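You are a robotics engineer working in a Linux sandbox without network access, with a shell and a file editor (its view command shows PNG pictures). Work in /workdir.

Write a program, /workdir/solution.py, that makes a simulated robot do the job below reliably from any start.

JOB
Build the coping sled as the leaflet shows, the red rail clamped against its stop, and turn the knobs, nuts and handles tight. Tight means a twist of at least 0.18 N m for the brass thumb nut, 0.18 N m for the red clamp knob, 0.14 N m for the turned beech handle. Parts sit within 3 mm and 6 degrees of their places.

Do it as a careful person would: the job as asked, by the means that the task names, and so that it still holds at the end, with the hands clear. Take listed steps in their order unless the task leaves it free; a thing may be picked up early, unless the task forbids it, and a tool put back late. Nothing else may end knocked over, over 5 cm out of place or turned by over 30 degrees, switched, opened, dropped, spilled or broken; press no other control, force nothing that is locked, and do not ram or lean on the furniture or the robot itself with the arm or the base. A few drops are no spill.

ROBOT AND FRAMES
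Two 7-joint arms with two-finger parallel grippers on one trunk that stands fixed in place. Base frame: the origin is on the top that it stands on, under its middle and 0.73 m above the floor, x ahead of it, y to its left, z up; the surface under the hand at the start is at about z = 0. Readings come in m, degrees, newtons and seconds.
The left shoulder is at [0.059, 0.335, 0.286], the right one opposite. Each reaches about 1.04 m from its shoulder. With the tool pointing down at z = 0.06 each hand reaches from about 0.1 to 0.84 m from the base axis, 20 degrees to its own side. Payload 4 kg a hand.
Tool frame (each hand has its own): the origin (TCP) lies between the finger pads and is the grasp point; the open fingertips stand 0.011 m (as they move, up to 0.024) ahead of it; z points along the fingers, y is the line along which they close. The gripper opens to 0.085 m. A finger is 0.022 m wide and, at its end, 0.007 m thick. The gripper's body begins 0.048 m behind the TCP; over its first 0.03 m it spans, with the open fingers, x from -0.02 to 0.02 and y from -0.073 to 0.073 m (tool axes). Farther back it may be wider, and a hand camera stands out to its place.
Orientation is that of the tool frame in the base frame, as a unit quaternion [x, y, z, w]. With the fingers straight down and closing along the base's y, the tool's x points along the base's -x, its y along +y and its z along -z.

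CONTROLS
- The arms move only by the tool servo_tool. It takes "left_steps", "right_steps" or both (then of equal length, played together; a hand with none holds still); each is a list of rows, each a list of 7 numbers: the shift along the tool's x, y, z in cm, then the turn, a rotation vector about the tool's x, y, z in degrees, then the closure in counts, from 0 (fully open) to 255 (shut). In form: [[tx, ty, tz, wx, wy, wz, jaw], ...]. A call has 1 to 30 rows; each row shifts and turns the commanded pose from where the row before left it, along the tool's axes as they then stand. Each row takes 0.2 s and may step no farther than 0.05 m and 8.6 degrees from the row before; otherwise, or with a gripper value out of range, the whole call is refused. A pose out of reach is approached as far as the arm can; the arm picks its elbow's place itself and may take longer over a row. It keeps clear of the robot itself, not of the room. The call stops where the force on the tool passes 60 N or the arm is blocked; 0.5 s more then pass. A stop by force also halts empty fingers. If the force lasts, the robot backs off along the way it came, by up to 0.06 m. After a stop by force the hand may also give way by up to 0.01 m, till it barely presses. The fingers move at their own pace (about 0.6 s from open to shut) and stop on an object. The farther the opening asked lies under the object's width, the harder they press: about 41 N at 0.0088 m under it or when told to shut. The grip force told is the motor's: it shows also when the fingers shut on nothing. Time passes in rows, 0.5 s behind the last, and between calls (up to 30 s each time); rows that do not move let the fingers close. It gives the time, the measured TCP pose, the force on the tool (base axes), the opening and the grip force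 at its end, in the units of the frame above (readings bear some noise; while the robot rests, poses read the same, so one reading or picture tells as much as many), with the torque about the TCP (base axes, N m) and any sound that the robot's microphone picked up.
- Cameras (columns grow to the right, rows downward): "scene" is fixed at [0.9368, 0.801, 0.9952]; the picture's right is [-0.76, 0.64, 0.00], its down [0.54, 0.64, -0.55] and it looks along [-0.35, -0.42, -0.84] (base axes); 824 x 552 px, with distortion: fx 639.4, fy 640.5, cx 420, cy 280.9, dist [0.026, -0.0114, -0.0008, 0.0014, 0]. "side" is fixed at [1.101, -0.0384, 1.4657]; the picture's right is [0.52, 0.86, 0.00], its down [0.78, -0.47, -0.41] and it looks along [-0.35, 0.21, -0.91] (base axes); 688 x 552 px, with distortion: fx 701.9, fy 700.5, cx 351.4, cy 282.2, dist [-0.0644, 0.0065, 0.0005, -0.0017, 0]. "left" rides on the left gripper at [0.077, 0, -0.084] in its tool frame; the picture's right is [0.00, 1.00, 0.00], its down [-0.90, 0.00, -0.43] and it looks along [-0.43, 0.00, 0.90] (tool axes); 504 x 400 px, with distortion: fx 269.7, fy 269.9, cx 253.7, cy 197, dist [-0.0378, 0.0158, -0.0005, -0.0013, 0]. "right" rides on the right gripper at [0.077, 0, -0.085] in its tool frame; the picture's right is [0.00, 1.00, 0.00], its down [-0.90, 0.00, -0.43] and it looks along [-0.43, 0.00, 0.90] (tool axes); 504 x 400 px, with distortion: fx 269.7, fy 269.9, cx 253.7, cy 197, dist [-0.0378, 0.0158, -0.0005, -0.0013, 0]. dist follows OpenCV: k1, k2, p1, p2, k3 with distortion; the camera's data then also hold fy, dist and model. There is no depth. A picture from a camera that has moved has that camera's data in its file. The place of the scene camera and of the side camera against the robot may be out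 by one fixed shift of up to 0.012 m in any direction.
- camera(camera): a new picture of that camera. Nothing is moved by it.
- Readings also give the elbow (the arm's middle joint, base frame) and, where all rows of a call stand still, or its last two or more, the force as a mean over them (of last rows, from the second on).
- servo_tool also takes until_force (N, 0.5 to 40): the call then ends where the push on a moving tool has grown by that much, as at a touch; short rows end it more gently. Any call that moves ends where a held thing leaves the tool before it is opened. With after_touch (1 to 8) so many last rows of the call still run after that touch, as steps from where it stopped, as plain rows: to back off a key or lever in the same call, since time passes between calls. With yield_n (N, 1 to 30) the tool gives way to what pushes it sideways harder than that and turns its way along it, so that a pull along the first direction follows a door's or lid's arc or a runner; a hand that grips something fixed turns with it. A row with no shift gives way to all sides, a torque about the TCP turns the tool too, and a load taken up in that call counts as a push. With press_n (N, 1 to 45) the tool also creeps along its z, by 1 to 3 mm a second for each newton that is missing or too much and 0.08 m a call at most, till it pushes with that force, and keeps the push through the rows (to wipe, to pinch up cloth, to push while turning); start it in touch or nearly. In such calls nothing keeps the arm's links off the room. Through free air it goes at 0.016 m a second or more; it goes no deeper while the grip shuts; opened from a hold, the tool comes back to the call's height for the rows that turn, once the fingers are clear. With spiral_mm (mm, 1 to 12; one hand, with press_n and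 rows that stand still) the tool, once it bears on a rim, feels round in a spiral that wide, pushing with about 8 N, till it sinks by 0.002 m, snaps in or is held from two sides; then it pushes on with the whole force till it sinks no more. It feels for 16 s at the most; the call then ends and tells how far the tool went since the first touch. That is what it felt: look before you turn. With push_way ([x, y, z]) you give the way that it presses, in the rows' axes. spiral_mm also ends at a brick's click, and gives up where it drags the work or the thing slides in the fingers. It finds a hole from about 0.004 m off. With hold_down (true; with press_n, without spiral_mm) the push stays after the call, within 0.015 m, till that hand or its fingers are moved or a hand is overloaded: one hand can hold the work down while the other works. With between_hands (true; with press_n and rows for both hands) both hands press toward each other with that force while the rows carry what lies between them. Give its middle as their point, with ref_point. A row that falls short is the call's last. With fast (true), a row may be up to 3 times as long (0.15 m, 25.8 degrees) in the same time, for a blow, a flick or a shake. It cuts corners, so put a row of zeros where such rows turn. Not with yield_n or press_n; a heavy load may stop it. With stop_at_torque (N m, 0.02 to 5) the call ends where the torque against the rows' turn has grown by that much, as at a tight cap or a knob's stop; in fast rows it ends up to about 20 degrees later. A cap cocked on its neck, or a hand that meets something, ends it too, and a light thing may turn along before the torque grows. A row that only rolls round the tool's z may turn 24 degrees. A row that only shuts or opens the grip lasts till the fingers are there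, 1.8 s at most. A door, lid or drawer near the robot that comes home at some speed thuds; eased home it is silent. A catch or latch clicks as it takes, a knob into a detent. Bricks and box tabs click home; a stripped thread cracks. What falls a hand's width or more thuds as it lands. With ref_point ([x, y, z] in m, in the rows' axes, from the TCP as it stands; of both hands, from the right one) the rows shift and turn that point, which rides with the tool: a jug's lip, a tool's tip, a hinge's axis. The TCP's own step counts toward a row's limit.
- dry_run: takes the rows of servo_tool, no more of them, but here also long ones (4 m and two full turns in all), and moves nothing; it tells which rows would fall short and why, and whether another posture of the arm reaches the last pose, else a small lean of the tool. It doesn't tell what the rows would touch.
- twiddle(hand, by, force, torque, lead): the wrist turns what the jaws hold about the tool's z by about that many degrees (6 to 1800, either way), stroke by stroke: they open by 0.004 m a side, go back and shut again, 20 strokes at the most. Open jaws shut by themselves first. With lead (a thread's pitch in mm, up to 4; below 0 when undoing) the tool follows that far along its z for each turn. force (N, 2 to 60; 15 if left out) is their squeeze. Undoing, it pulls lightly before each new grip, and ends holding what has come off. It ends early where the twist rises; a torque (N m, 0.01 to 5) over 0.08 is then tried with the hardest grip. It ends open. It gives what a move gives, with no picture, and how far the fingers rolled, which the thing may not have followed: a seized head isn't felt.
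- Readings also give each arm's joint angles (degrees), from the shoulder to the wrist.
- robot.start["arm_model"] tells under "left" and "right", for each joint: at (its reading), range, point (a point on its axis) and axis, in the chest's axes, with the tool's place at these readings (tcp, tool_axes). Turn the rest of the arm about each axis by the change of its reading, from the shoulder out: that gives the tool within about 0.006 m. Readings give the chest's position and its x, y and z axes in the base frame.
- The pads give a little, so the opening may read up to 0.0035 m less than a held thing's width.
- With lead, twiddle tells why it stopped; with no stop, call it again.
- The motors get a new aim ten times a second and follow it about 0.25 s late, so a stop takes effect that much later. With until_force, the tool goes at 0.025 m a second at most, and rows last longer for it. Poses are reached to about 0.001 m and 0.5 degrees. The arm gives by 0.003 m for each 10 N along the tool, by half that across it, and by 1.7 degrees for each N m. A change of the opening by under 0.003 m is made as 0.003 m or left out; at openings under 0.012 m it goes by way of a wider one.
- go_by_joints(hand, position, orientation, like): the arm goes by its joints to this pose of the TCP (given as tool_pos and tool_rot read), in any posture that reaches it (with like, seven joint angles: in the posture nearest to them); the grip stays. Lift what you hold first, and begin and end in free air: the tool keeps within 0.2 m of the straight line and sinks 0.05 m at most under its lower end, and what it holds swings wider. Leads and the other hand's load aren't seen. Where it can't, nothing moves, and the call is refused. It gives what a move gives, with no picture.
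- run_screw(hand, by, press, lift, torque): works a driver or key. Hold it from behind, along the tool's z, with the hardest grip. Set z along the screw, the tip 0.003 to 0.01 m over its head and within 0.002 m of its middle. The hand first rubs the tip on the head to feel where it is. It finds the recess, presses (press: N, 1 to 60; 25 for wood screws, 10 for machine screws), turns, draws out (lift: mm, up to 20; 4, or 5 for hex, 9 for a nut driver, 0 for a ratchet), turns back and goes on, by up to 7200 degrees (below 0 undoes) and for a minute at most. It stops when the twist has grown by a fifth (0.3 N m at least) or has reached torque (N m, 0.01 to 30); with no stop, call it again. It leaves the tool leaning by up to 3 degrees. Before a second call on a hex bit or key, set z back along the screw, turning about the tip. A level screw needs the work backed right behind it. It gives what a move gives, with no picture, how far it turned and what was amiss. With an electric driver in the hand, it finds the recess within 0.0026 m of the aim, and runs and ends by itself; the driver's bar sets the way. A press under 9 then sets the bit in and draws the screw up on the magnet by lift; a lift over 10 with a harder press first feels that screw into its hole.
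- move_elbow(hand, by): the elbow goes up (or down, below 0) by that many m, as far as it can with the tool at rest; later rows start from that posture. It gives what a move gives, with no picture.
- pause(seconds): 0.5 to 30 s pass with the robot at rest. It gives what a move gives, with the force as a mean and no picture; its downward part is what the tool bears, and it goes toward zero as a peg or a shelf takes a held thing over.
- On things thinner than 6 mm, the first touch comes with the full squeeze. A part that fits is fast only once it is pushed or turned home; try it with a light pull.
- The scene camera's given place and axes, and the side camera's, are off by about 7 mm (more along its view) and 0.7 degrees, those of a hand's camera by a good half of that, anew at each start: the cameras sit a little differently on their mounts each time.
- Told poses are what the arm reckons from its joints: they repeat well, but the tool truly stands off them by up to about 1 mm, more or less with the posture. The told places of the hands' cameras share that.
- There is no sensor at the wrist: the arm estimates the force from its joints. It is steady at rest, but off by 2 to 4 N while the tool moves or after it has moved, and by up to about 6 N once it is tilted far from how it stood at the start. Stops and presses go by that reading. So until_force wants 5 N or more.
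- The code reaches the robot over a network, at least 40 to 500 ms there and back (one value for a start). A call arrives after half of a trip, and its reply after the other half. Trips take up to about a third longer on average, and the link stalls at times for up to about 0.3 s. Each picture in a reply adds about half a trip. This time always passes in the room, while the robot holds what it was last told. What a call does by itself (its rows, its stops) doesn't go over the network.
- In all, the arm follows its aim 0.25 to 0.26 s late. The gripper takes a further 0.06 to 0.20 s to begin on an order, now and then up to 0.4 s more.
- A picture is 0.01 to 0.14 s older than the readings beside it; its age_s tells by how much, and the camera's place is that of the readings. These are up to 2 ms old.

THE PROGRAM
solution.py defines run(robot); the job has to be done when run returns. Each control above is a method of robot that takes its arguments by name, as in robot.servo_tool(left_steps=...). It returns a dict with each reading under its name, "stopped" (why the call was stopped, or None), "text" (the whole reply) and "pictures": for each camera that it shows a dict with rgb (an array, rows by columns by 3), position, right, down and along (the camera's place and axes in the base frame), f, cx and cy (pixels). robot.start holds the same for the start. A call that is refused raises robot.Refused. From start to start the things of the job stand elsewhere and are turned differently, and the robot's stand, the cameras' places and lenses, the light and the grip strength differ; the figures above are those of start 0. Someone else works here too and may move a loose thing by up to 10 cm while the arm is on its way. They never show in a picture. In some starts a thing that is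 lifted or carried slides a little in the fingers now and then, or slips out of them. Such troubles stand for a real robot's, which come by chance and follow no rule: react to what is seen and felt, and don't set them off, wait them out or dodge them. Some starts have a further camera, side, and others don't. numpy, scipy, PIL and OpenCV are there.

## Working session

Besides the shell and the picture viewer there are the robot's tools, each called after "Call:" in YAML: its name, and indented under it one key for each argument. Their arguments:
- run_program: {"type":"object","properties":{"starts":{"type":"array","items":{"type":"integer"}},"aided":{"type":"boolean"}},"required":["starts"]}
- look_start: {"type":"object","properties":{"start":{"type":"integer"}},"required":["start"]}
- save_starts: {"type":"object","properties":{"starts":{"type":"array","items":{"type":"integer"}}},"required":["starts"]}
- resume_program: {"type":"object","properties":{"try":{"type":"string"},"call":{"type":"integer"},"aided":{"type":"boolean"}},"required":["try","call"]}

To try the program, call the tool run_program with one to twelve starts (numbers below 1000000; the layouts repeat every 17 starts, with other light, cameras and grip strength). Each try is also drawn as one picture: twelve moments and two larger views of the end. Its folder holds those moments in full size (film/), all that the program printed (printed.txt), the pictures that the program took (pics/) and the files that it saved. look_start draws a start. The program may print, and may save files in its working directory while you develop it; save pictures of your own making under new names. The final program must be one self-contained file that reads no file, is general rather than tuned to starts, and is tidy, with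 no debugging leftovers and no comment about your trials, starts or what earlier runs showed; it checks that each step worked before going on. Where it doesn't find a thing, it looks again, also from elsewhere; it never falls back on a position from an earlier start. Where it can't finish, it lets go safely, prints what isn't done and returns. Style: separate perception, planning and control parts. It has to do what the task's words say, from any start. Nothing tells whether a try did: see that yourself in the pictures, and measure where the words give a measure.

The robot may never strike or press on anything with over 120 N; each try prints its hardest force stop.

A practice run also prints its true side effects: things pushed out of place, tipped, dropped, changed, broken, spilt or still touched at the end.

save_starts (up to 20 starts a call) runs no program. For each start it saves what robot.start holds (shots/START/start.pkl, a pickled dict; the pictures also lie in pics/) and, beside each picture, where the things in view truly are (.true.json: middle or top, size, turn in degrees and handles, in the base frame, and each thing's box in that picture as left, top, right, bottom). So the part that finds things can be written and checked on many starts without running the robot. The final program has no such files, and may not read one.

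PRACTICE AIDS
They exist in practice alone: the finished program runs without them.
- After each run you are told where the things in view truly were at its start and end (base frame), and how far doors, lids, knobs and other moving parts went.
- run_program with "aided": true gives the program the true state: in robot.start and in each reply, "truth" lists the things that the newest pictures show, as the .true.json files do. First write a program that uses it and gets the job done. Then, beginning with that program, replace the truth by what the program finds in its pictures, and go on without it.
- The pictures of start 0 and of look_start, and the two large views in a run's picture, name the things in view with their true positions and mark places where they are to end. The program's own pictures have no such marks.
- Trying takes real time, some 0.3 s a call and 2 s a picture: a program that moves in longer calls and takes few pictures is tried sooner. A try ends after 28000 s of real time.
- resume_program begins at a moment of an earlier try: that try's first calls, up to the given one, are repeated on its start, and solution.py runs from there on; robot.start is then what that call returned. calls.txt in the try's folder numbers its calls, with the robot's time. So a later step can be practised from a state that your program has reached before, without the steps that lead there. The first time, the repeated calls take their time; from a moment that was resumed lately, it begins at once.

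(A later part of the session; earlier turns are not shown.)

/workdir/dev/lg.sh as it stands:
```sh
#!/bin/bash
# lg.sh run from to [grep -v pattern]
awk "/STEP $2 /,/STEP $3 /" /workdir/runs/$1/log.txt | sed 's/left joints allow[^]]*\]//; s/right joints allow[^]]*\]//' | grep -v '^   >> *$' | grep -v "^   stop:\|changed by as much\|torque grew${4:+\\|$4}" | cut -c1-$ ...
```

```bash
cd /workdir; cat dev/cfg.json; wc -l src/*.py solution.py; ls runs
```

```text
{"print":0,"stop":99,"only":[9,16,18],"undo":1}
    18 src/00_head.py
   353 src/10_geometry.py
    41 src/12_hand.py
   168 src/14_kit.py
   234 src/20_camera.py
   167 src/22_fit.py
   196 src/24_search.py
   188 src/26_scene.py
    89 src/30_routes.py
   148 src/32_grips.py
    98 src/34_plans.py
   163 src/40_arm.py
   282 src/50_job.py
  2239 solution.py
  4384 total
002_start0
003_start0
004_start0
004_start1
004_start2
004_start3
004_start4
004_start5
005_start10
005_start11
005_start12
005_start13
005_start14
005_start15
005_start16
005_start6
005_start7
005_start8
005_start9
006_start6
007_start0
008_start0
009_start0
010_start0
011_start0
011_start2
012_start0
013_start0
013_start2
013_start3
013_start4
```

```bash
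cd /workdir; cat src/40_arm.py src/50_job.py
```

```text
# ======================================================================================================================
# Control
# ======================================================================================================================

SQUEEZE = 0.012  # how far under a part's width the jaws are told to close
LEAN = 0.0045  # so much of the arm's give presses with some 9 N, which keeps the loose base from turning along
SEATED, ENOUGH, TIGHT = 0.35, 0.2, 0.42  # N m: what stops a stroke, what has to be reached, and what is aimed at
STILL = np.zeros(6)


def along(shift):
    return np.array([0, 0, shift, 0, 0, 0])


def rolling(degrees, shift=0.0):
    """Steps that roll the tool about its axis while it advances."""
    count = max(int(np.ceil(abs(degrees) / 23.9)), 1)
    return [np.array([0, 0, shift, 0, 0, degrees]) / count] * count


class Mishap(Exception):
    """Something isn't as the plan took it to be; the spot tells where to look."""

    def __init__(self, what, spot):
        super().__init__(what)
        self.spot = spot


class Arm:
    """One arm with its hand and its camera. Its poses are given in the frame that the scene is known in."""

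    def __init__(self, robot, hand):
        self.robot, self.hand, self.reply = robot, hand, robot.start
        self.mount = None
        self.correction = Pose()  # from the pose that the arm tells to where its last picture showed it to be
        self.opening = FULL_OPENING
        self.load = None  # the part that it holds, with its pose in the tool's frame
        self.parked = False
        self.view = None  # its latest

    def reading(self, name):
        return np.array(self.reply[f"{self.hand}_{name}"], float)

    @property
    def told(self):
        return Pose(Rotation.from_quat(self.reading("tool_rot")).as_matrix(), self.reading("tool_pos"))

    @property
    def pose(self):
        return self.correction @ self.told

    @property
    def width(self):
        return float(self.reading("width"))

    @property
    def roll(self):
        return self.reading("joint angles")[6] * (1 if self.hand == "left" else -1)

    @property
    def twist(self):
        """The torque against turning a part in, while the tool points down."""
        return self.reading("torque")[2]

    def look(self):
        picture = self.robot.camera(camera=self.hand)["pictures"][self.hand]
        self.mount = self.mount or Mount(self.told.inverse() @ camera_pose(picture))
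        self.view = View(picture, self.mount, round(self.width, 4), self.load)
        return self.view

    def stand_by(self, view):
        """Takes over where a view that was just fitted shows the tool to be."""
        self.correction = view.tool @ self.told.inverse()

    def play(self, steps, openings=None, **options):
        """Plays steps (shift in metres, turn in degrees), each with its opening; tells whether they were stopped."""
        jaws = 255 * (1 - np.array(openings or [self.opening] * len(steps)) / FULL_OPENING)
        rows = [[*(100 * np.array(step[:3], float)).tolist(), *map(float, step[3:]), int(np.clip(round(jaw), 0, 255))]
                for step, jaw in zip(steps, jaws)]
        for first in range(0, len(rows), 30):
            self.reply = self.robot.servo_tool(**{f"{self.hand}_steps": rows[first:first + 30]}, **options)
            if self.load and self.width < self.opening + SQUEEZE / 3:
                name, self.load = self.load.name, None
                raise Mishap(f"the {name} slipped out", self.pose.t)
            if self.reply["stopped"]:
                return True
        return False

    def follow(self, path, **options):
        """Goes through the poses, a row or more to each, and comes to rest."""
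        steps, here = [], self.pose
        for k in range(len(path.t)):
            leg = sweep(here, path[k], shift=0.049)
            for j in range(len(leg.t)):
                step, here = here.inverse() @ leg[j], leg[j]
                steps.append(np.r_[step.t, Rotation.from_matrix(step.R).as_rotvec(degrees=True)])
        return self.play(steps + [STILL], **options)

    def glide(self, target):
        return self.follow(sweep(self.pose, target, shift=0.03))

    def settle(self, target, within=0.0003):
        """Moves to a pose close by and corrects what the joints' friction leaves."""
        for _ in range(3):
            miss = target.step_from(self.pose)
            if np.linalg.norm(miss[3:]) < within and np.linalg.norm(miss[:3]) < 8 * within:
                break
            self.glide(target)

    def feel(self, target, force, gently=False):
        """Goes straight down to a pose unless something is in the way; gives the height that is left."""
        for _ in range(3):
            before, start = self.reading("contact_force"), self.pose
            path = sweep(start, target, shift=0.002 if gently else 0.005 if start.t[2] - target.t[2] < 0.13 else 0.01)
            stopped = self.follow(path, until_force=force)
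            moved = np.linalg.norm(self.pose.t - start.t)
            if not stopped or moved < 0.001 or np.linalg.norm(self.reading("contact_force") - before) > force / 2:
                break
        return self.pose.t[2] - target.t[2]

    def rise(self, by):
        self.glide(self.pose.shifted(by * UP))

    def open(self, opening):
        self.load, self.opening = None, min(opening, FULL_OPENING)
        self.play([STILL])

    def shut_on(self, width):
        """Grips; tells whether something of this width is between the pads."""
        self.opening = max(width - SQUEEZE, 0)
        self.play([STILL] * 2)
        return -0.004 < self.width - width < 0.0028

    def lift_elbow(self, within=0.12):
        """Brings the elbow back over the arm after rolls have swung it aside."""
        if np.linalg.norm(self.reading("elbow") - Posture(self.hand, self.pose).elbow) > within:
            with contextlib.suppress(self.robot.Refused):
                self.reply = self.robot.move_elbow(hand=self.hand, by=0.3)

    def stroke(self, degrees, pitch):
        """Leans on the held part and rolls it along its thread; tells whether a rising torque stopped that."""
        return self.play([along(LEAN), *rolling(degrees, pitch * degrees / 360)], stop_at_torque=SEATED)

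    def regrip(self, rise, degrees, width):
        """Lets go of a part on its thread, rolls back and grips it again."""
        steps = [along(-rise), STILL, *rolling(-degrees), STILL, STILL]
        self.play(steps, [self.opening, *[width + 0.012] * (len(steps) - 2), self.opening])

    def tighten(self, idle):
        """Leans on the held part and turns it on in small steps till it is tight, or till the pads creep round it at
        a twist that is enough. Idle is the torque that the arm tells while the part turns freely."""
        twists = []
        self.play([along(LEAN)])
        while len(twists) < 10 and self.roll < 165:
            self.play(rolling(4))
            twists.append(self.twist - idle)
            if twists[-1] > TIGHT or sum(twist > ENOUGH for twist in twists) > 3:
                dbg('   twists', np.round(twists, 2), 'idle', round(idle, 2), self.reading("contact_force"))  #DEBUG
                return True
        dbg('   NOT TIGHT twists', np.round(twists, 2), 'idle', round(idle, 2), self.reading("contact_force"))  #DEBUG
        return False


# ======================================================================================================================
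# The job
# ======================================================================================================================

SURVEY = {  # x, y and the camera's side, for upright looks from 0.21 m up that cover the bench ahead of the leaflet
    "right": [(0.47, -0.03, 90), (0.62, -0.03, 90), (0.60, -0.10, 0), (0.46, -0.12, 0), (0.47, -0.2, -90),
              (0.62, -0.2, -90)],
    "left": [(0.47, 0.62, 90), (0.64, 0.62, 90), (0.66, 0.52, 0), (0.48, 0.52, 0), (0.47, 0.44, -90),
             (0.64, 0.44, -90), (0.55, 0.15, -90), (0.60, 0.19, 0), (0.55, 0.25, 90)],
}
PARKED = {"left": pointing_down((0.5, 0.64, 0.24), 30), "right": pointing_down((0.5, -0.45, 0.24), -15)}
HOVER = 0.004  # over the top of a stud
FEELERS = [(0, 0, 0), (0, 0, 0), (1, 0, 0), (-1, 0, 0), (0, 1, 1), (0, -1, -1), (2, 0, -1), (-2, 0, 1)]  # mm, mm, 0.3 deg
STROKE = 240  # degrees: whole lobes of a knob, and little enough for the swinging elbow to stay over the leaflet


class Job:
    def __init__(self, robot):
        self.scene = Scene()
        self.arms = {hand: Arm(robot, hand) for hand in SHOULDERS}
        self.tightened = set()  # places

    def hover(self, arm, target):
        """Takes a hand over a tool pose, with the other hand out of the way."""
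        for other in self.arms.values():
            if other is not arm and not other.parked:
                self.fly(other, PARKED[other.hand])
                other.parked = True
        arm.parked = False
        self.fly(arm, target)

    def fly(self, arm, target):
        path = flight(arm.hand, arm.pose, target, arm.roll, self.scene.relief(), arm.load)
        if path.t[0, 2] - arm.pose.t[2] > 0.005:
            arm.glide(path[0])
        arm.follow(path[1:])
        arm.lift_elbow()
        miss = path[-1].step_from(arm.pose)
        dbg(f'   fly {arm.hand} rows {len(path.t)} z {path.t[:,2].max():.3f} miss {np.linalg.norm(miss[3:])*1000:.1f} {np.degrees(np.linalg.norm(miss[:3])):.1f} j {arm.reading("joint angles").round()[3:]}', level=2)  #DEBUG
        if np.linalg.norm(miss[3:]) > 0.012 or np.linalg.norm(miss[:3]) > 0.05:
            dbg(f'   FLY MISS {np.linalg.norm(miss[3:])*1000:.1f} {np.degrees(np.linalg.norm(miss[:3])):.1f} j {arm.reading("joint angles").round()}', arm.reply["text"][-300:])  #DEBUG
            arm.follow(route(arm.hand, arm.pose, path[-1], arm.roll))

    def views_from(self, arm, poses):
        views = []
        for pose in poses:
            self.hover(arm, pose)
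            views.append(arm.look())
        return views

    def survey(self, shift=(0, 0)):
        views = []
        for hand, looks in SURVEY.items():
            self.arms[hand].opening = FULL_OPENING
            views += self.views_from(self.arms[hand], [pointing_down((x + shift[0], y + shift[1], 0.21), yaw)
                                                       for x, y, yaw in looks])
        return views

    def look_round(self, spot):
        """Looks at a spot from several sides and brings the scene up to date there."""
        holding = [arm for arm in self.arms.values() if arm.load]
        arm = max(holding or self.arms.values(), key=lambda arm: len(looks_at(spot, arm.hand)) - 0.5 * arm.parked)
        if not arm.load:
            arm.opening = FULL_OPENING
        views = self.views_from(arm, looks_at(spot, arm.hand))
        area = [np.clip(spot[k] + np.array([-0.2, 0.2]), *BENCH_AREA[k]) for k in (0, 1)]
        self.scene.review(views, area, arm.load)
        dbg_views('round', views, self.scene.things)  #DEBUG
        dbg('   looked round', spot.round(3), 'missing', self.scene.missing(arm.load))  #DEBUG

    def look_everywhere(self, attempt):
        """Surveys the whole bench again, from other spots than before."""
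        views = self.survey(turn(UP, 100 * attempt)[:2, 0] * 0.02)
        self.scene.review(views, BENCH_AREA)
        dbg_views('survey', views, self.scene.things)  #DEBUG
        dbg('   surveyed, missing', self.scene.missing())  #DEBUG

    def watch(self, arm, part=None, prior=resting):
        """One look from where the hand is, at the base, at a part and at what the hand holds."""
        view = arm.look()
        before = [self.scene.base.pose, part and part.pose, arm.load and arm.load.pose]  #DEBUG
        if arm.load:
            view.held = arm.load = fit_in_hand(arm.load, view)
        as_thought = self.scene.watch(view, part, prior)
        arm.stand_by(view)
        dbg_watch(self.scene, arm, view, part, before)  #DEBUG
        return as_thought

    def take(self, move):
        """Takes hold of a part; tells whether it lay as the move was planned for."""
        arm, part = self.arms[move.hand], move.part
        planned, start = part.pose, part.pose.inverse() @ move.start
        arm.opening = min(move.width + 2 * move.take_gap, FULL_OPENING)
        self.hover(arm, move.start @ move.grip)
        if not self.watch(arm, part):
            raise Mishap(f"the {part.name} or the base isn't where it was", planned.t)
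        self.scene.settle([part])
        if not same_pose(part.kind, part.pose, planned, 0.002, 4):
            return False
        target = part.pose @ start @ move.grip
        arm.glide(raised(target, arm.pose.t[2]))
        if arm.feel(target, 8) > 0.003:
            raise Mishap(f"something is in the way of the {part.name}", part.pose.t)
        arm.settle(target)
        if not arm.shut_on(move.width):
            dbg('   width', arm.width, move.width)  #DEBUG
            arm.open(move.width + 2 * move.take_gap)
            raise Mishap(f"the {part.name} isn't gripped", part.pose.t)
        held = arm.pose.inverse() @ part.pose @ start
        dbg(f'   gripped w {arm.width*1000:.1f}/{move.width*1000:.1f} F {arm.reading("grasp_force")} off {((held.t-move.grip.inverse().t)*1000).round(1)}', level=2)  #DEBUG
        arm.load = part.at(Pose(move.grip.R.T, held.t * (1, 0, 1) + move.grip.inverse().t * NORTH))
        self.scene.things.remove(part)
        return True

    def let_go(self, move):
        """Opens the hand and lifts it away; gives the part, where it was left."""
        arm = self.arms[move.hand]
        part = arm.load.at(arm.pose @ arm.load.pose)
        arm.open(move.width + 2 * move.leave_gap)
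        self.scene.things.append(part)
        self.fly(arm, arm.pose)
        return part

    def rest(self, move):
        """Sets the held part down on free ground."""
        arm = self.arms[move.hand]
        self.hover(arm, move.end @ move.grip)
        self.watch(arm)
        target = move.end.shifted((move.drop or -0.001) * UP) @ arm.load.pose.inverse()
        arm.glide(raised(target, arm.pose.t[2]))
        arm.feel(target.shifted(0.006 * UP), 6)
        arm.feel(target, 5, gently=True)
        part = self.let_go(move)
        part.pose, part.rests = move.end, part.rests + 1
        if not self.watch(arm, part) or part.pose.tilt > 10:
            self.look_round(move.end.t)
        self.scene.settle([part])

    def put_back(self, move):
        self.rest(replace(move, end=move.start, leave_gap=move.take_gap, drop=0))

    def seat(self, move, short=0.0):
        """The tool's pose for the held part to sit in its place, or so many millimetres short of its stop."""
        place, load = move.goal.place, self.arms[move.hand].load
        on_base = Pose(turn(UP, heading(move.goal.base.R.T @ move.end.R[:, 0])), place.pose.t + short * MM * NORTH)
        return self.scene.base.pose @ on_base @ load.pose.inverse()

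    def insert(self, move):
        """Lowers the held part into its place, or onto its thread, feeling about if it is stopped on the way.
        Tells whether it is in, or so far in that it finds its own way once it is let go of."""
        arm, place = self.arms[move.hand], move.goal.place
        top = place.travel * MM
        depth = top - 0.0025 if place.pitch else move.drop or -0.001
        self.hover(arm, self.seat(move, place.slide))
        if not self.watch(arm):
            self.look_round(self.scene.base.pose.t)
            self.hover(arm, self.seat(move, place.slide))
            if not self.watch(arm):
                return False
        height = top + HOVER
        arm.glide(raised(self.seat(move, place.slide), arm.pose.t[2]))
        arm.feel(self.seat(move, place.slide).shifted(height * UP), 8)
        for attempt, (along_pads, across, yaw) in enumerate(FEELERS):
            self.watch(arm)
            seat = self.seat(move, place.slide)
            shift = turn(UP, heading(arm.pose.R[:, 1])) @ (across, along_pads, 0) * MM
            aim = seat.nudged(np.r_[0, 0, 0.006 * yaw, shift])
            arm.settle(aim.shifted(height * UP))
            dbg(f'   aim miss {((arm.pose.t-aim.t)[:2]*1000).round(2)} {np.degrees(aim.step_from(arm.pose)[:3]).round(2)}', level=2)  #DEBUG
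            entered = max(height - HOVER - 0.004, depth)
            if arm.feel(aim.shifted(entered * UP), 6, gently=True) < 0.002 and entered > depth:
                arm.feel(aim.shifted(depth * UP), 7)
            above = arm.pose.t[2] - seat.t[2]
            dbg(f'   in: above {above*1000:.1f} (depth {depth*1000:.1f} travel {place.travel}) side {((arm.pose.t-seat.t)[:2]*1000).round(1)} F {arm.reading("contact_force")}')  #DEBUG
            if above < max(depth, 0) + 0.002 or above < top - 0.012 and attempt >= 3:
                return True
            height = min(above, top) + HOVER
            arm.glide(aim.shifted(height * UP))
        return False

    def screw(self, move):
        """Screws the held part down stroke by stroke and tightens it."""
        arm, place = self.arms[move.hand], move.goal.place
        arm.lift_elbow(0.05)
        start, low, idle = arm.pose, self.seat(move).t[2], []
        rolled = 0
        dbg(f'   screw from j7 {arm.roll} above {(start.t[2]-low)*1000:.1f}', level=2)  #DEBUG
        total = 0  #DEBUG
        for _ in range(int(place.travel / place.pitch * 360 / STROKE) + 6):
            stopped = arm.stroke(STROKE / 2 - rolled, place.pitch * MM)
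            total -= rolled  #DEBUG
            rolled = heading(start.R.T @ arm.pose.R[:, 0])
            total += rolled  #DEBUG
            dbg(f'   stroke t={arm.reply["clock"]} total {total:.0f} above {(arm.pose.t[2]-low)*1000:.1f} side {((arm.pose.t-start.t)[:2]*1000).round(1)} F {arm.reading("contact_force")} Tz {arm.twist} j7 {arm.roll} w {arm.width} elbow z {arm.reading("elbow")[2]:.2f}', level=2)  #DEBUG
            free = np.median(idle) if idle else 0.0
            rise = LEAN
            if stopped or arm.twist - free > ENOUGH + 0.05:
                if not stopped:
                    arm.play([along(-LEAN)])
                if arm.tighten(free):
                    dbg(f'   tight after {total:.0f} deg, above {(arm.pose.t[2]-low)*1000:.1f}')  #DEBUG
                    self.tightened.add(place)
                    break
                rolled = heading(start.R.T @ arm.pose.R[:, 0])
                rise += max(low - arm.pose.t[2], 0)
            else:
                idle.append(arm.twist)
            back = 60 * round((rolled + STROKE / 2) / 60)
            arm.regrip(rise, back, move.width)
            rolled -= back
        else:
            arm.play([along(LEAN)])
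        arm.play([along(-LEAN)])

    def leave_in_place(self, move):
        """Lets go of the held part at its place and looks at how it sits there."""
        arm, place, scene = self.arms[move.hand], move.goal.place, self.scene
        part = self.let_go(move)
        left = scene.on_base(part)
        above = left.t[2] - place.pose.t[2]
        caught = above > (0.006 if place.pitch else move.drop + 0.002)
        part.on_base = Pose(swing(left.axis, UP) @ left.R, place.pose.t)
        seen = self.watch(arm, part, placed)
        dbg(f'   left {part.name} seen {seen} {part.score:.2f} caught {caught} misses {np.round(place.misses(scene.on_base(part)),1)}')  #DEBUG
        if caught or not seen or not scene.part_at(place) or scene.out_of_place(scene.unsecured, [arm.view], 1):
            self.look_round(part.pose.t)

    def advance(self, place):
        """Makes one move toward filling a place; tells whether there was any to make."""
        scene, part = self.scene, self.scene.part_at(place)
        if part and place.seats(scene.on_base(part)) and (place in self.tightened or not place.pitch):
            part.place, part.on_base = place, scene.on_base(part)
            return True
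        self.tightened.discard(place)
        move = plan_hold(part, place, scene) if part else plan(place, scene)
        if not move:
            return False
        dbg_move(self, move)  #DEBUG
        arm = self.arms[move.hand]
        if not self.take(move):
            return True
        if not move.goal.place:
            self.rest(move)
        elif part or self.insert(move):
            if place.pitch:
                self.screw(move)
                dbg_after_screw(self, move)  #DEBUG
            if place.slide:
                arm.glide(self.seat(move, -1.2).shifted(0.0005 * UP))
            self.leave_in_place(move)
        else:
            self.put_back(move)
        return True

    def build(self):
        """Fills the places in the leaflet's order, as far as that works."""
        if not dbg_resume(self):  #DEBUG
          self.scene.learn(self.survey())
        moves, surveys = collections.Counter(), collections.Counter()
        while self.scene.open_places:
            place = self.scene.open_places[0]
            if not moves[place] and not dbg_step(self, place): break  #DEBUG
            moves[place] += 1
            if moves[place] > 25 or surveys[place] > 3:
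                break
            try:
                if not self.advance(place):
                    dbg('   NO PLAN')  #DEBUG
                    surveys[place] += 1
                    self.look_everywhere(surveys[place])
            except Mishap as mishap:
                print(f"Looking again: {mishap}.")
                dbg(f"   MISHAP {mishap}")  #DEBUG
                self.look_round(mishap.spot)
        for arm in self.arms.values():
            self.fly(arm, PARKED[arm.hand])


def run(robot):
    Job(robot).build()
```

Call:
run_program:
  starts: [0,2,3,4]

```text
start 0: the program ran to its end; ended at 591 s after 323 calls; force stops 0; side effects: none; picture: runs/014_start0/film.png
truly, at the start (base frame, m): sled base middle [0.565, 0.226, 0.037], turned 176.0 degrees; amber visor middle [0.563, -0.251, 0.023], turned -174.0 degrees; red trial rail middle [0.491, -0.182, 0.02], turned 96.0 degrees; pine backer block middle [0.64, -0.154, 0.02], turned -88.0 degrees; clamp bar middle [0.514, 0.393, 0.015], turned 16.0 degrees; walnut fence block middle [0.656, -0.012, 0.014], turned 167.0 degrees; yellow locking peg middle [0.451, -0.077, 0.032], turned -86.0 degrees; black collar middle [0.687, 0.384, 0.014], turned 89.0 degrees; visor pillar middle [0.424, 0.548, 0.029], turned -170.0 degrees; nylon washer middle [0.688, 0.444, 0.02], turned 89.0 degrees; walnut fence block middle [0.541, -0.088, 0.015], turned 96.0 degrees; yellow locking peg middle [0.55, -0.041, 0.031], turned 175.0 degrees; black collar middle [0.426, 0.392, 0.014], turned 80.0 degrees; visor pillar middle [0.707, 0.629, 0.008], turned 1.0 degrees; nylon washer middle [0.628, 0.445, 0.02], turned 89.0 degrees; brass thumb nut middle [0.627, 0.482, 0.017],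 turned -5.0 degrees
truly, at the end (base frame, m): sled base middle [0.56, 0.235, 0.037], turned 165.0 degrees; amber visor middle [0.563, -0.251, 0.023], turned -174.0 degrees; red trial rail middle [0.491, -0.182, 0.02], turned 96.0 degrees; pine backer block middle [0.64, -0.154, 0.02], turned -88.0 degrees; clamp bar middle [0.514, 0.395, 0.015], turned 16.0 degrees; walnut fence block middle [0.656, -0.012, 0.014], turned 167.0 degrees; yellow locking peg middle [0.451, -0.077, 0.032], turned -86.0 degrees; black collar middle [0.686, 0.385, 0.014], turned 89.0 degrees; visor pillar middle [0.424, 0.55, 0.029], turned -170.0 degrees; nylon washer middle [0.687, 0.445, 0.02], turned 89.0 degrees; walnut fence block middle [0.541, -0.088, 0.015], turned 96.0 degrees; yellow locking peg middle [0.55, -0.041, 0.031], turned 175.0 degrees; black collar middle [0.426, 0.394, 0.014], turned 80.0 degrees; visor pillar middle [0.707, 0.629, 0.008], turned 1.0 degrees; nylon washer middle [0.627, 0.446, 0.02], turned 89.0 degrees; brass thumb nut middle [0.668, 0.5, 0.017], turned -6.0 degrees
   UNDO [-0.4  -0.33 -0.28 -0.46 -0.44 -0.39 -0.3  -0.28 -0.09] [-4.  -1.   9.8]
   REDO [-0.05  0.24  0.25  0.08  0.55  1.17  1.23  1.35  1.24  1.21  1.2   0.89
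  0.8   0.75] [ 1.1 -0.6 13.4]
   UNDO [-0.06 -0.02 -0.12 -0.15 -0.04 -0.18 -0.07 -0.2  -0.19] [-2.7  1.2  7.7]
   REDO [-0.08 -0.24 -0.05 -0.05 -0.19 -0.15  0.02 -0.01 -0.08  0.01 -0.16 -0.11
 -0.21 -0.19] [-2.5 -0.2 18. ]
   UNDO [-0.53 -0.52 -0.33 -0.35 -0.27 -0.17 -0.13 -0.21 -0.25] [-1.1 -0.7  7.5]
   REDO [-0.04  0.05  0.02  0.21  0.23  0.15  0.18  0.18  0.41  0.46  0.36  0.4
  0.28  0.14] [-1.9 -0.8 12.2]
Looking again: the handle or the base isn't where it was.
   UNDO [-0.08 -0.18 -0.17 -0.36 -0.3  -0.12 -0.22 -0.34 -0.35] [0.5 1.3 6.6]
   REDO [ 0.08  0.13 -0.11  0.07  0.42  0.58  0.5   0.43  0.49  0.62  0.55  0.46
  0.34  0.51] [-0.3 -2.8 13.4]

start 2: the program ran to its end; ended at 549 s after 282 calls; force stops 0; side effects: none; picture: runs/014_start2/film.png
truly, at the start (base frame, m): sled base middle [0.547, 0.17, 0.037], turned 172.0 degrees; amber visor middle [0.547, -0.238, 0.023], turned 177.0 degrees; red trial rail middle [0.487, -0.158, 0.02], turned 87.0 degrees; pine backer block middle [0.693, -0.137, 0.02], turned 116.0 degrees; clamp bar middle [0.443, 0.365, 0.015], turned 5.0 degrees; walnut fence block middle [0.689, -0.043, 0.015], turned -4.0 degrees; yellow locking peg middle [0.486, -0.084, 0.031], turned -34.0 degrees; black collar middle [0.6, 0.375, 0.014], turned -48.0 degrees; visor pillar middle [0.558, 0.411, 0.029], turned -172.0 degrees; nylon washer middle [0.663, 0.455, 0.02], turned 92.0 degrees; walnut fence block middle [0.409, -0.046, 0.015], turned 172.0 degrees; yellow locking peg middle [0.601, -0.119, 0.031], turned 91.0 degrees; black collar middle [0.715, 0.451, 0.005], turned 3.0 degrees; visor pillar middle [0.554, 0.521, 0.029], turned -107.0 degrees; nylon washer middle [0.603, 0.453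, 0.02], turned 92.0 degrees; brass thumb nut middle [0.661, 0.515, 0.017], turned 92.0 degrees
truly, at the end (base frame, m): sled base middle [0.549, 0.177, 0.037], turned 164.0 degrees; amber visor middle [0.547, -0.238, 0.023], turned 177.0 degrees; red trial rail middle [0.487, -0.158, 0.02], turned 87.0 degrees; pine backer block middle [0.693, -0.137, 0.02], turned 116.0 degrees; clamp bar middle [0.443, 0.365, 0.015], turned 5.0 degrees; walnut fence block middle [0.689, -0.043, 0.015], turned -4.0 degrees; yellow locking peg middle [0.486, -0.084, 0.031], turned -34.0 degrees; black collar middle [0.6, 0.375, 0.014], turned -48.0 degrees; visor pillar middle [0.558, 0.411, 0.029], turned -172.0 degrees; nylon washer middle [0.663, 0.455, 0.02], turned 92.0 degrees; walnut fence block middle [0.409, -0.046, 0.015], turned 172.0 degrees; yellow locking peg middle [0.601, -0.119, 0.031], turned 91.0 degrees; black collar middle [0.715, 0.451, 0.005], turned 3.0 degrees; visor pillar middle [0.554, 0.521, 0.029], turned -107.0 degrees; nylon washer middle [0.603, 0.453, 0.02], turned 92.0 degrees; brass thumb nut middle [0.641, 0.081, 0.074], turned 46.0 degrees
   UNDO [-0.31 -0.32 -0.32 -0.21 -0.24 -0.18 -0.15 -0.15 -0.13] [-2.6 -0.2  9.3]
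   REDO [0.21 0.28 0.34 0.19 0.67 0.59 0.76 0.81 0.79 0.68 0.67 0.55 0.53 0.47] [ 1.1 -2.1  6.7]
   UNDO [-0.05 -0.16 -0.22 -0.26 -0.29 -0.29 -0.25 -0.21 -0.15] [ 1.1 -0.1  3.6]
   REDO [0.23 0.26 0.33 0.33 0.22 0.29 0.12 0.07 0.07 0.07 0.23 0.28 0.28 0.2 ] [-0.2 -0.7  5.5]
Looking again: the handle or the base isn't where it was.
   UNDO [-0.11 -0.09 -0.15 -0.15 -0.17 -0.14 -0.1  -0.17 -0.18] [2.  2.2 5.9]
   REDO [0.15 0.19 0.14 0.22 0.23 0.26 0.27 0.36 0.41 0.39 0.27 0.34 0.36 0.27] [-0.7 -1.5  8.4]

start 3: the program ran to its end; ended at 667 s after 293 calls; force stops 0; side effects: none; picture: runs/014_start3/film.png
truly, at the start (base frame, m): sled base middle [0.57, 0.19, 0.037], turned -16.0 degrees; amber visor middle [0.571, -0.243, 0.023], turned -178.0 degrees; red trial rail middle [0.503, -0.169, 0.02], turned 92.0 degrees; pine backer block middle [0.667, -0.162, 0.02], turned 92.0 degrees; clamp bar middle [0.451, 0.379, 0.015], turned -179.0 degrees; walnut fence block middle [0.677, -0.01, 0.012], turned -86.0 degrees; yellow locking peg middle [0.402, -0.065, 0.022], turned -174.0 degrees; black collar middle [0.496, 0.451, 0.014], turned -49.0 degrees; visor pillar middle [0.409, 0.417, 0.029], turned 136.0 degrees; nylon washer middle [0.656, 0.444, 0.02], turned 91.0 degrees; walnut fence block middle [0.545, -0.054, 0.015], turned -160.0 degrees; yellow locking peg middle [0.593, 0.064, 0.007], turned -178.0 degrees; black collar middle [0.555, 0.415, 0.014], turned 172.0 degrees; visor pillar middle [0.447, 0.42, 0.029], turned -31.0 degrees; nylon washer middle [0.596, 0.444, 0.02], turned 91.0 degrees; brass thumb nut middle [0.663, 0.49, 0.017], turned 135.0 degrees
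truly, at the end (base frame, m): sled base middle [0.562, 0.182, 0.037], turned -31.0 degrees; amber visor middle [0.571, -0.243, 0.023], turned -178.0 degrees; red trial rail middle [0.503, -0.169, 0.02], turned 92.0 degrees; pine backer block middle [0.667, -0.162, 0.02], turned 92.0 degrees; clamp bar middle [0.451, 0.379, 0.015], turned -179.0 degrees; walnut fence block middle [0.677, -0.01, 0.012], turned -86.0 degrees; yellow locking peg middle [0.402, -0.065, 0.022], turned -174.0 degrees; black collar middle [0.496, 0.451, 0.014], turned -49.0 degrees; visor pillar middle [0.409, 0.417, 0.029], turned 136.0 degrees; nylon washer middle [0.655, 0.445, 0.02], turned 91.0 degrees; walnut fence block middle [0.545, -0.054, 0.015], turned -160.0 degrees; yellow locking peg middle [0.564, 0.041, 0.007], turned 20.0 degrees; black collar middle [0.555, 0.415, 0.014], turned 172.0 degrees; visor pillar middle [0.447, 0.42, 0.029], turned -31.0 degrees; nylon washer middle [0.595, 0.444, 0.02], turned 91.0 degrees; brass thumb nut middle [0.663, 0.49, 0.017], turned 135.0 degrees
   UNDO [-0.2  -0.27 -0.27 -0.24 -0.22 -0.23 -0.18 -0.12 -0.1 ] [-3.6 -0.2 10.2]
   REDO [0.12 0.16 0.23 0.26 0.96 0.88 1.06 1.05 0.88 0.96 0.92 0.8  0.76 0.63] [-1.9  0.6 10.8]
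   UNDO [-0.06 -0.05  0.01 -0.1  -0.19 -0.21 -0.24 -0.26 -0.26] [-2.9  4.4  9. ]
   REDO [ 0.23  0.22  0.28  0.37  0.28  0.15  0.14 -0.01  0.11  0.31  0.36  0.33
  0.3   0.26] [-1.1  0.5  6.9]
Looking again: the handle isn't gripped.
   UNDO [-0.22 -0.18 -0.18 -0.16 -0.15 -0.15 -0.1  -0.09 -0.08] [-6.1 -0.1 12. ]
   REDO [0.22 0.25 0.22 0.28 0.3  0.52 0.49 0.42 0.38 0.58 0.67 0.53 0.37 0.52] [-2.  -1.3 11.6]

start 4: the program ran to its end; ended at 540 s after 284 calls; force stops 0; side effects: none; picture: runs/014_start4/film.png
truly, at the start (base frame, m): sled base middle [0.49, 0.174, 0.037], turned 93.0 degrees; amber visor middle [0.546, -0.215, 0.023], turned 180.0 degrees; red trial rail middle [0.481, -0.138, 0.02], turned 90.0 degrees; pine backer block middle [0.656, -0.158, 0.02], turned -89.0 degrees; clamp bar middle [0.464, 0.411, 0.015], turned -167.0 degrees; walnut fence block middle [0.692, -0.084, 0.015], turned 70.0 degrees; yellow locking peg middle [0.479, -0.062, 0.031], turned -8.0 degrees; black collar middle [0.548, 0.519, 0.014], turned -97.0 degrees; visor pillar middle [0.416, 0.509, 0.029], turned 30.0 degrees; nylon washer middle [0.677, 0.48, 0.02], turned 86.0 degrees; walnut fence block middle [0.542, -0.05, 0.015], turned 90.0 degrees; yellow locking peg middle [0.683, 0.003, 0.031], turned -165.0 degrees; black collar middle [0.575, 0.423, 0.014], turned -129.0 degrees; visor pillar middle [0.417, 0.559, 0.029], turned 145.0 degrees; nylon washer middle [0.617, 0.484, 0.02], turned 86.0 degrees; brass thumb nut middle [0.697, 0.54, 0.017], turned 69.0 degrees
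truly, at the end (base frame, m): sled base middle [0.521, 0.181, 0.037], turned 52.0 degrees; amber visor middle [0.546, -0.215, 0.023], turned 180.0 degrees; red trial rail middle [0.481, -0.138, 0.02], turned 90.0 degrees; pine backer block middle [0.656, -0.158, 0.02], turned -89.0 degrees; clamp bar middle [0.464, 0.411, 0.015], turned -167.0 degrees; walnut fence block middle [0.692, -0.084, 0.015], turned 70.0 degrees; yellow locking peg middle [0.479, -0.062, 0.031], turned -8.0 degrees; black collar middle [0.548, 0.519, 0.014], turned -97.0 degrees; visor pillar middle [0.416, 0.509, 0.029], turned 30.0 degrees; nylon washer middle [0.677, 0.48, 0.02], turned 86.0 degrees; walnut fence block middle [0.542, -0.05, 0.015], turned 90.0 degrees; yellow locking peg middle [0.683, 0.003, 0.031], turned -165.0 degrees; black collar middle [0.575, 0.423, 0.014], turned -129.0 degrees; visor pillar middle [0.417, 0.559, 0.029], turned 145.0 degrees; nylon washer middle [0.617, 0.484, 0.02], turned 86.0 degrees; brass thumb nut middle [0.697, 0.54, 0.017], turned 69.0 degrees
   UNDO [-0.13 -0.19 -0.16 -0.14 -0.14 -0.12 -0.06 -0.09 -0.14] [-3.4  2.2  8. ]
   REDO [0.23 0.24 0.31 0.21 0.77 1.21 1.28 1.21 1.1  0.96 1.18 0.98 0.98 1.03] [ 2.  -0.6 14.9]
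   UNDO [-0.21 -0.16 -0.11 -0.11 -0.23 -0.17 -0.25 -0.14 -0.29] [-0.7  2.7 15.7]
   REDO [0.28 0.38 0.42 0.53 0.4  0.67 0.63 0.51 0.44 0.38 0.22 0.4  0.76 0.68] [1.3 2.2 5.4]
Looking again: the handle or the base isn't where it was.
   UNDO [-0.09 -0.18 -0.14 -0.16 -0.15 -0.14 -0.11 -0.06  0.  ] [-1.5  1.5  9.6]
   REDO [0.32 0.16 0.34 0.46 0.34 0.64 0.51 0.51 0.41 0.69 0.83 0.68 0.56 0.69] [-2.4 -0.4 11.5]
```

```bash
cd /workdir; cat dev/debug.py; dev/lg.sh 014_start0 0 99 "fly\|aim\|   w[0-9]" | cut -c1-230
```

```text
# appended to the dev build only
import pickle, os, json, sys, time
CFG=json.load(open('/workdir/dev/cfg.json'))
_ALL=list(LEAFLET)
if CFG.get('only'): LEAFLET[:]=[_ALL[k] for k in CFG['only']]
_T0=time.time(); _LOG=open('log.txt','w'); _N=[0]; _JOB=[None]
def dbg(*a,level=1):
    msg=' '.join(str(x) for x in a)
    _LOG.write(msg+'\n'); _LOG.flush()
    if level<=CFG.get('print',0): print(msg,flush=True)
def _clock(job): return max(a.reply['clock'] for a in job.arms.values())
def _overlay(view,things,others,scale=2):
    im=cv2.resize(np.clip(view.smooth,0,255).astype(np.uint8),None,fx=scale,fy=scale,interpolation=cv2.INTER_CUBIC)
    for t in things:
        e=find_edges(t,view,[o for o in others if o is not t] if not getattr(t,'_held',0) else [],2)
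        uv=(view.project(e.points)+0.5)*scale-0.5
        good=e.clearness*np.exp(-e.offsets**2/2)
        for (u,v),g in zip(uv,good): cv2.circle(im,(int(round(u*8)),int(round(v*8))),8,(0,255,0) if g>0.4 else (255,0,255),-1,cv2.LINE_AA,3)
    return im
def dbg_views(tag,views,things,others=None):
    for v in views:
        _N[0]+=1
        cv2.imwrite(f'v{_N[0]:03d}_{tag}.jpg',_overlay(v,things,things if others is None else others)[...,::-1],[1,85])
def _d(a,b,R=np.eye(3)):
    s=a.step_from(b); return f'{(s[3:]*1000).round(1)} {np.degrees(s[:3]).round(1)}'
def dbg_watch(scene,arm,view,part,before):
    msg=f'   w{_N[0]+1:03d} base {scene.base.score:.2f} {_d(scene.base.pose,before[0])} slack {((view.tool.t-arm.told.t)*1000).round(1)}'
    things=[scene.base]
    if part: msg+=f' | {part.name} {part.score:.2f} {_d(part.pose,before[1])}'; things.append(part)
    if arm.load:
        msg+=f' | held {arm.load.score:.2f} {_d(arm.load.pose,before[2])}'; l=view.load; l._held=1; things.append(l)
    dbg(msg,level=2); dbg_views('watch',[view],things,scene.things)
def dbg_move(job,m):
    tk=m.start@m.grip; en=m.end@m.grip
    dbg(f'  t={_clock(job):.0f} move {m.part.name} {m.part.pose.t.round(3)} tilt {m.part.pose.tilt:.0f} sc {m.part.score:.2f} {m.hand} c{m.cost:.1f} tilts {180-tk.tilt:.0f}/{180-en.tilt:.0f} w{m.width*1000:.0f} gaps {m.take_gap*1000:.0f}/{m.leave_gap*1000:.0f} drop {m.drop*1000:.0f} -> {"place" if m.goal.place else "rest %.0f %s"%(m.end.tilt,m.end.t.round(3))}')
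_P=lambda p:None if p is None else (p.R,p.t)
_U=lambda p:None if p is None else Pose(*p)
def dbg_step(job,place):
    k=_ALL.index(place)
    if k>=CFG.get('stop',99): return False
    st=dict(k=k,things=[(t.name,_P(t.pose),t.score,_P(t.on_base),t.rests,[_ALL.index(t.place)] if t.place else []) for t in job.scene.things],
        arms={h:(_P(a.mount.told),_P(a.mount.error),a.mount.cast,_P(a.correction),a.opening,a.parked) for h,a in job.arms.items()},clock=_clock(job))
    pickle.dump(st,open(f'state{k:02d}.pkl','wb'))
    dbg(f'STEP {k} {place.name} clock {_clock(job)} real {time.time()-_T0:.0f} cpu {time.process_time():.0f}')
    return True
def dbg_resume(job):
    _JOB[0]=job
    r=job.arms['left'].robot.start
    if r['clock']<1: return False
    import glob
    best=None
    for f in glob.glob(f"/workdir/runs/{CFG.get('resume','*')}/state*.pkl"):
        st=pickle.load(open(f,'rb'))
        if st['clock']<r['clock']+0.3 and (best is None or st['clock']>best['clock']): best=st
    dbg('resume at',r['clock'],'from state',best['k'],best['clock'],level=0)
    for n,p,sc,ob,rests,pl in best['things']:
        t=Thing(n,KINDS[n].shape,_U(p),sc,_U(ob),_ALL[pl[0]] if pl else None,rests); job.scene.things.append(t)
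    for h,(told,err,cast,cor,op,parked) in best['arms'].items():
        a=job.arms[h]; a.mount=Mount(_U(told),_U(err),cast); a.correction=_U(cor); a.opening=op; a.parked=parked
    return True
_STD=('clock','left_','right_','chest','left joints allow','right joints allow')
class _Spy:
    def __init__(s,r): s._r=r; s.start=r.start; s.Refused=r.Refused
    def __getattr__(s,n):
        f=getattr(s._r,n)
        def g(**k):
            r=f(**k)
            if n!='camera':
                x=[l for l in r['text'].splitlines() if l.strip() and not l.startswith(_STD)]
                x=[l for l in x if not l.startswith('Done')]
                if x: dbg('   >>',' | '.join(x)[:260],level=2)
            return r
        return g
_run=run
def run(robot):
    robot=_Spy(robot)
    if CFG.get('exp'):
        job=Job(robot); dbg_resume(job); g=dict(globals()); g.update(job=job,robot=robot); exec(open(CFG['exp']).read(),g)
    else: _run(robot)

def dbg_after_screw(job,move):
    if not CFG.get('undo'): return
    arm=job.arms[move.hand]; w=move.width
    arm.regrip(0,60,w); arm.play([along(LEAN)]); out=[]
    for k in range(9):
        arm.play(rolling(-2)); out.append(arm.twist)
    dbg('   UNDO',np.round(out,2),arm.reading('contact_force'),level=0)
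    arm.play([along(0.008)]); out=[]
    for k in range(14):
        arm.play(rolling(4)); out.append(arm.twist)
    dbg('   REDO',np.round(out,2),arm.reading('contact_force'),level=0)
    arm.play([along(-0.008-LEAN)])
```

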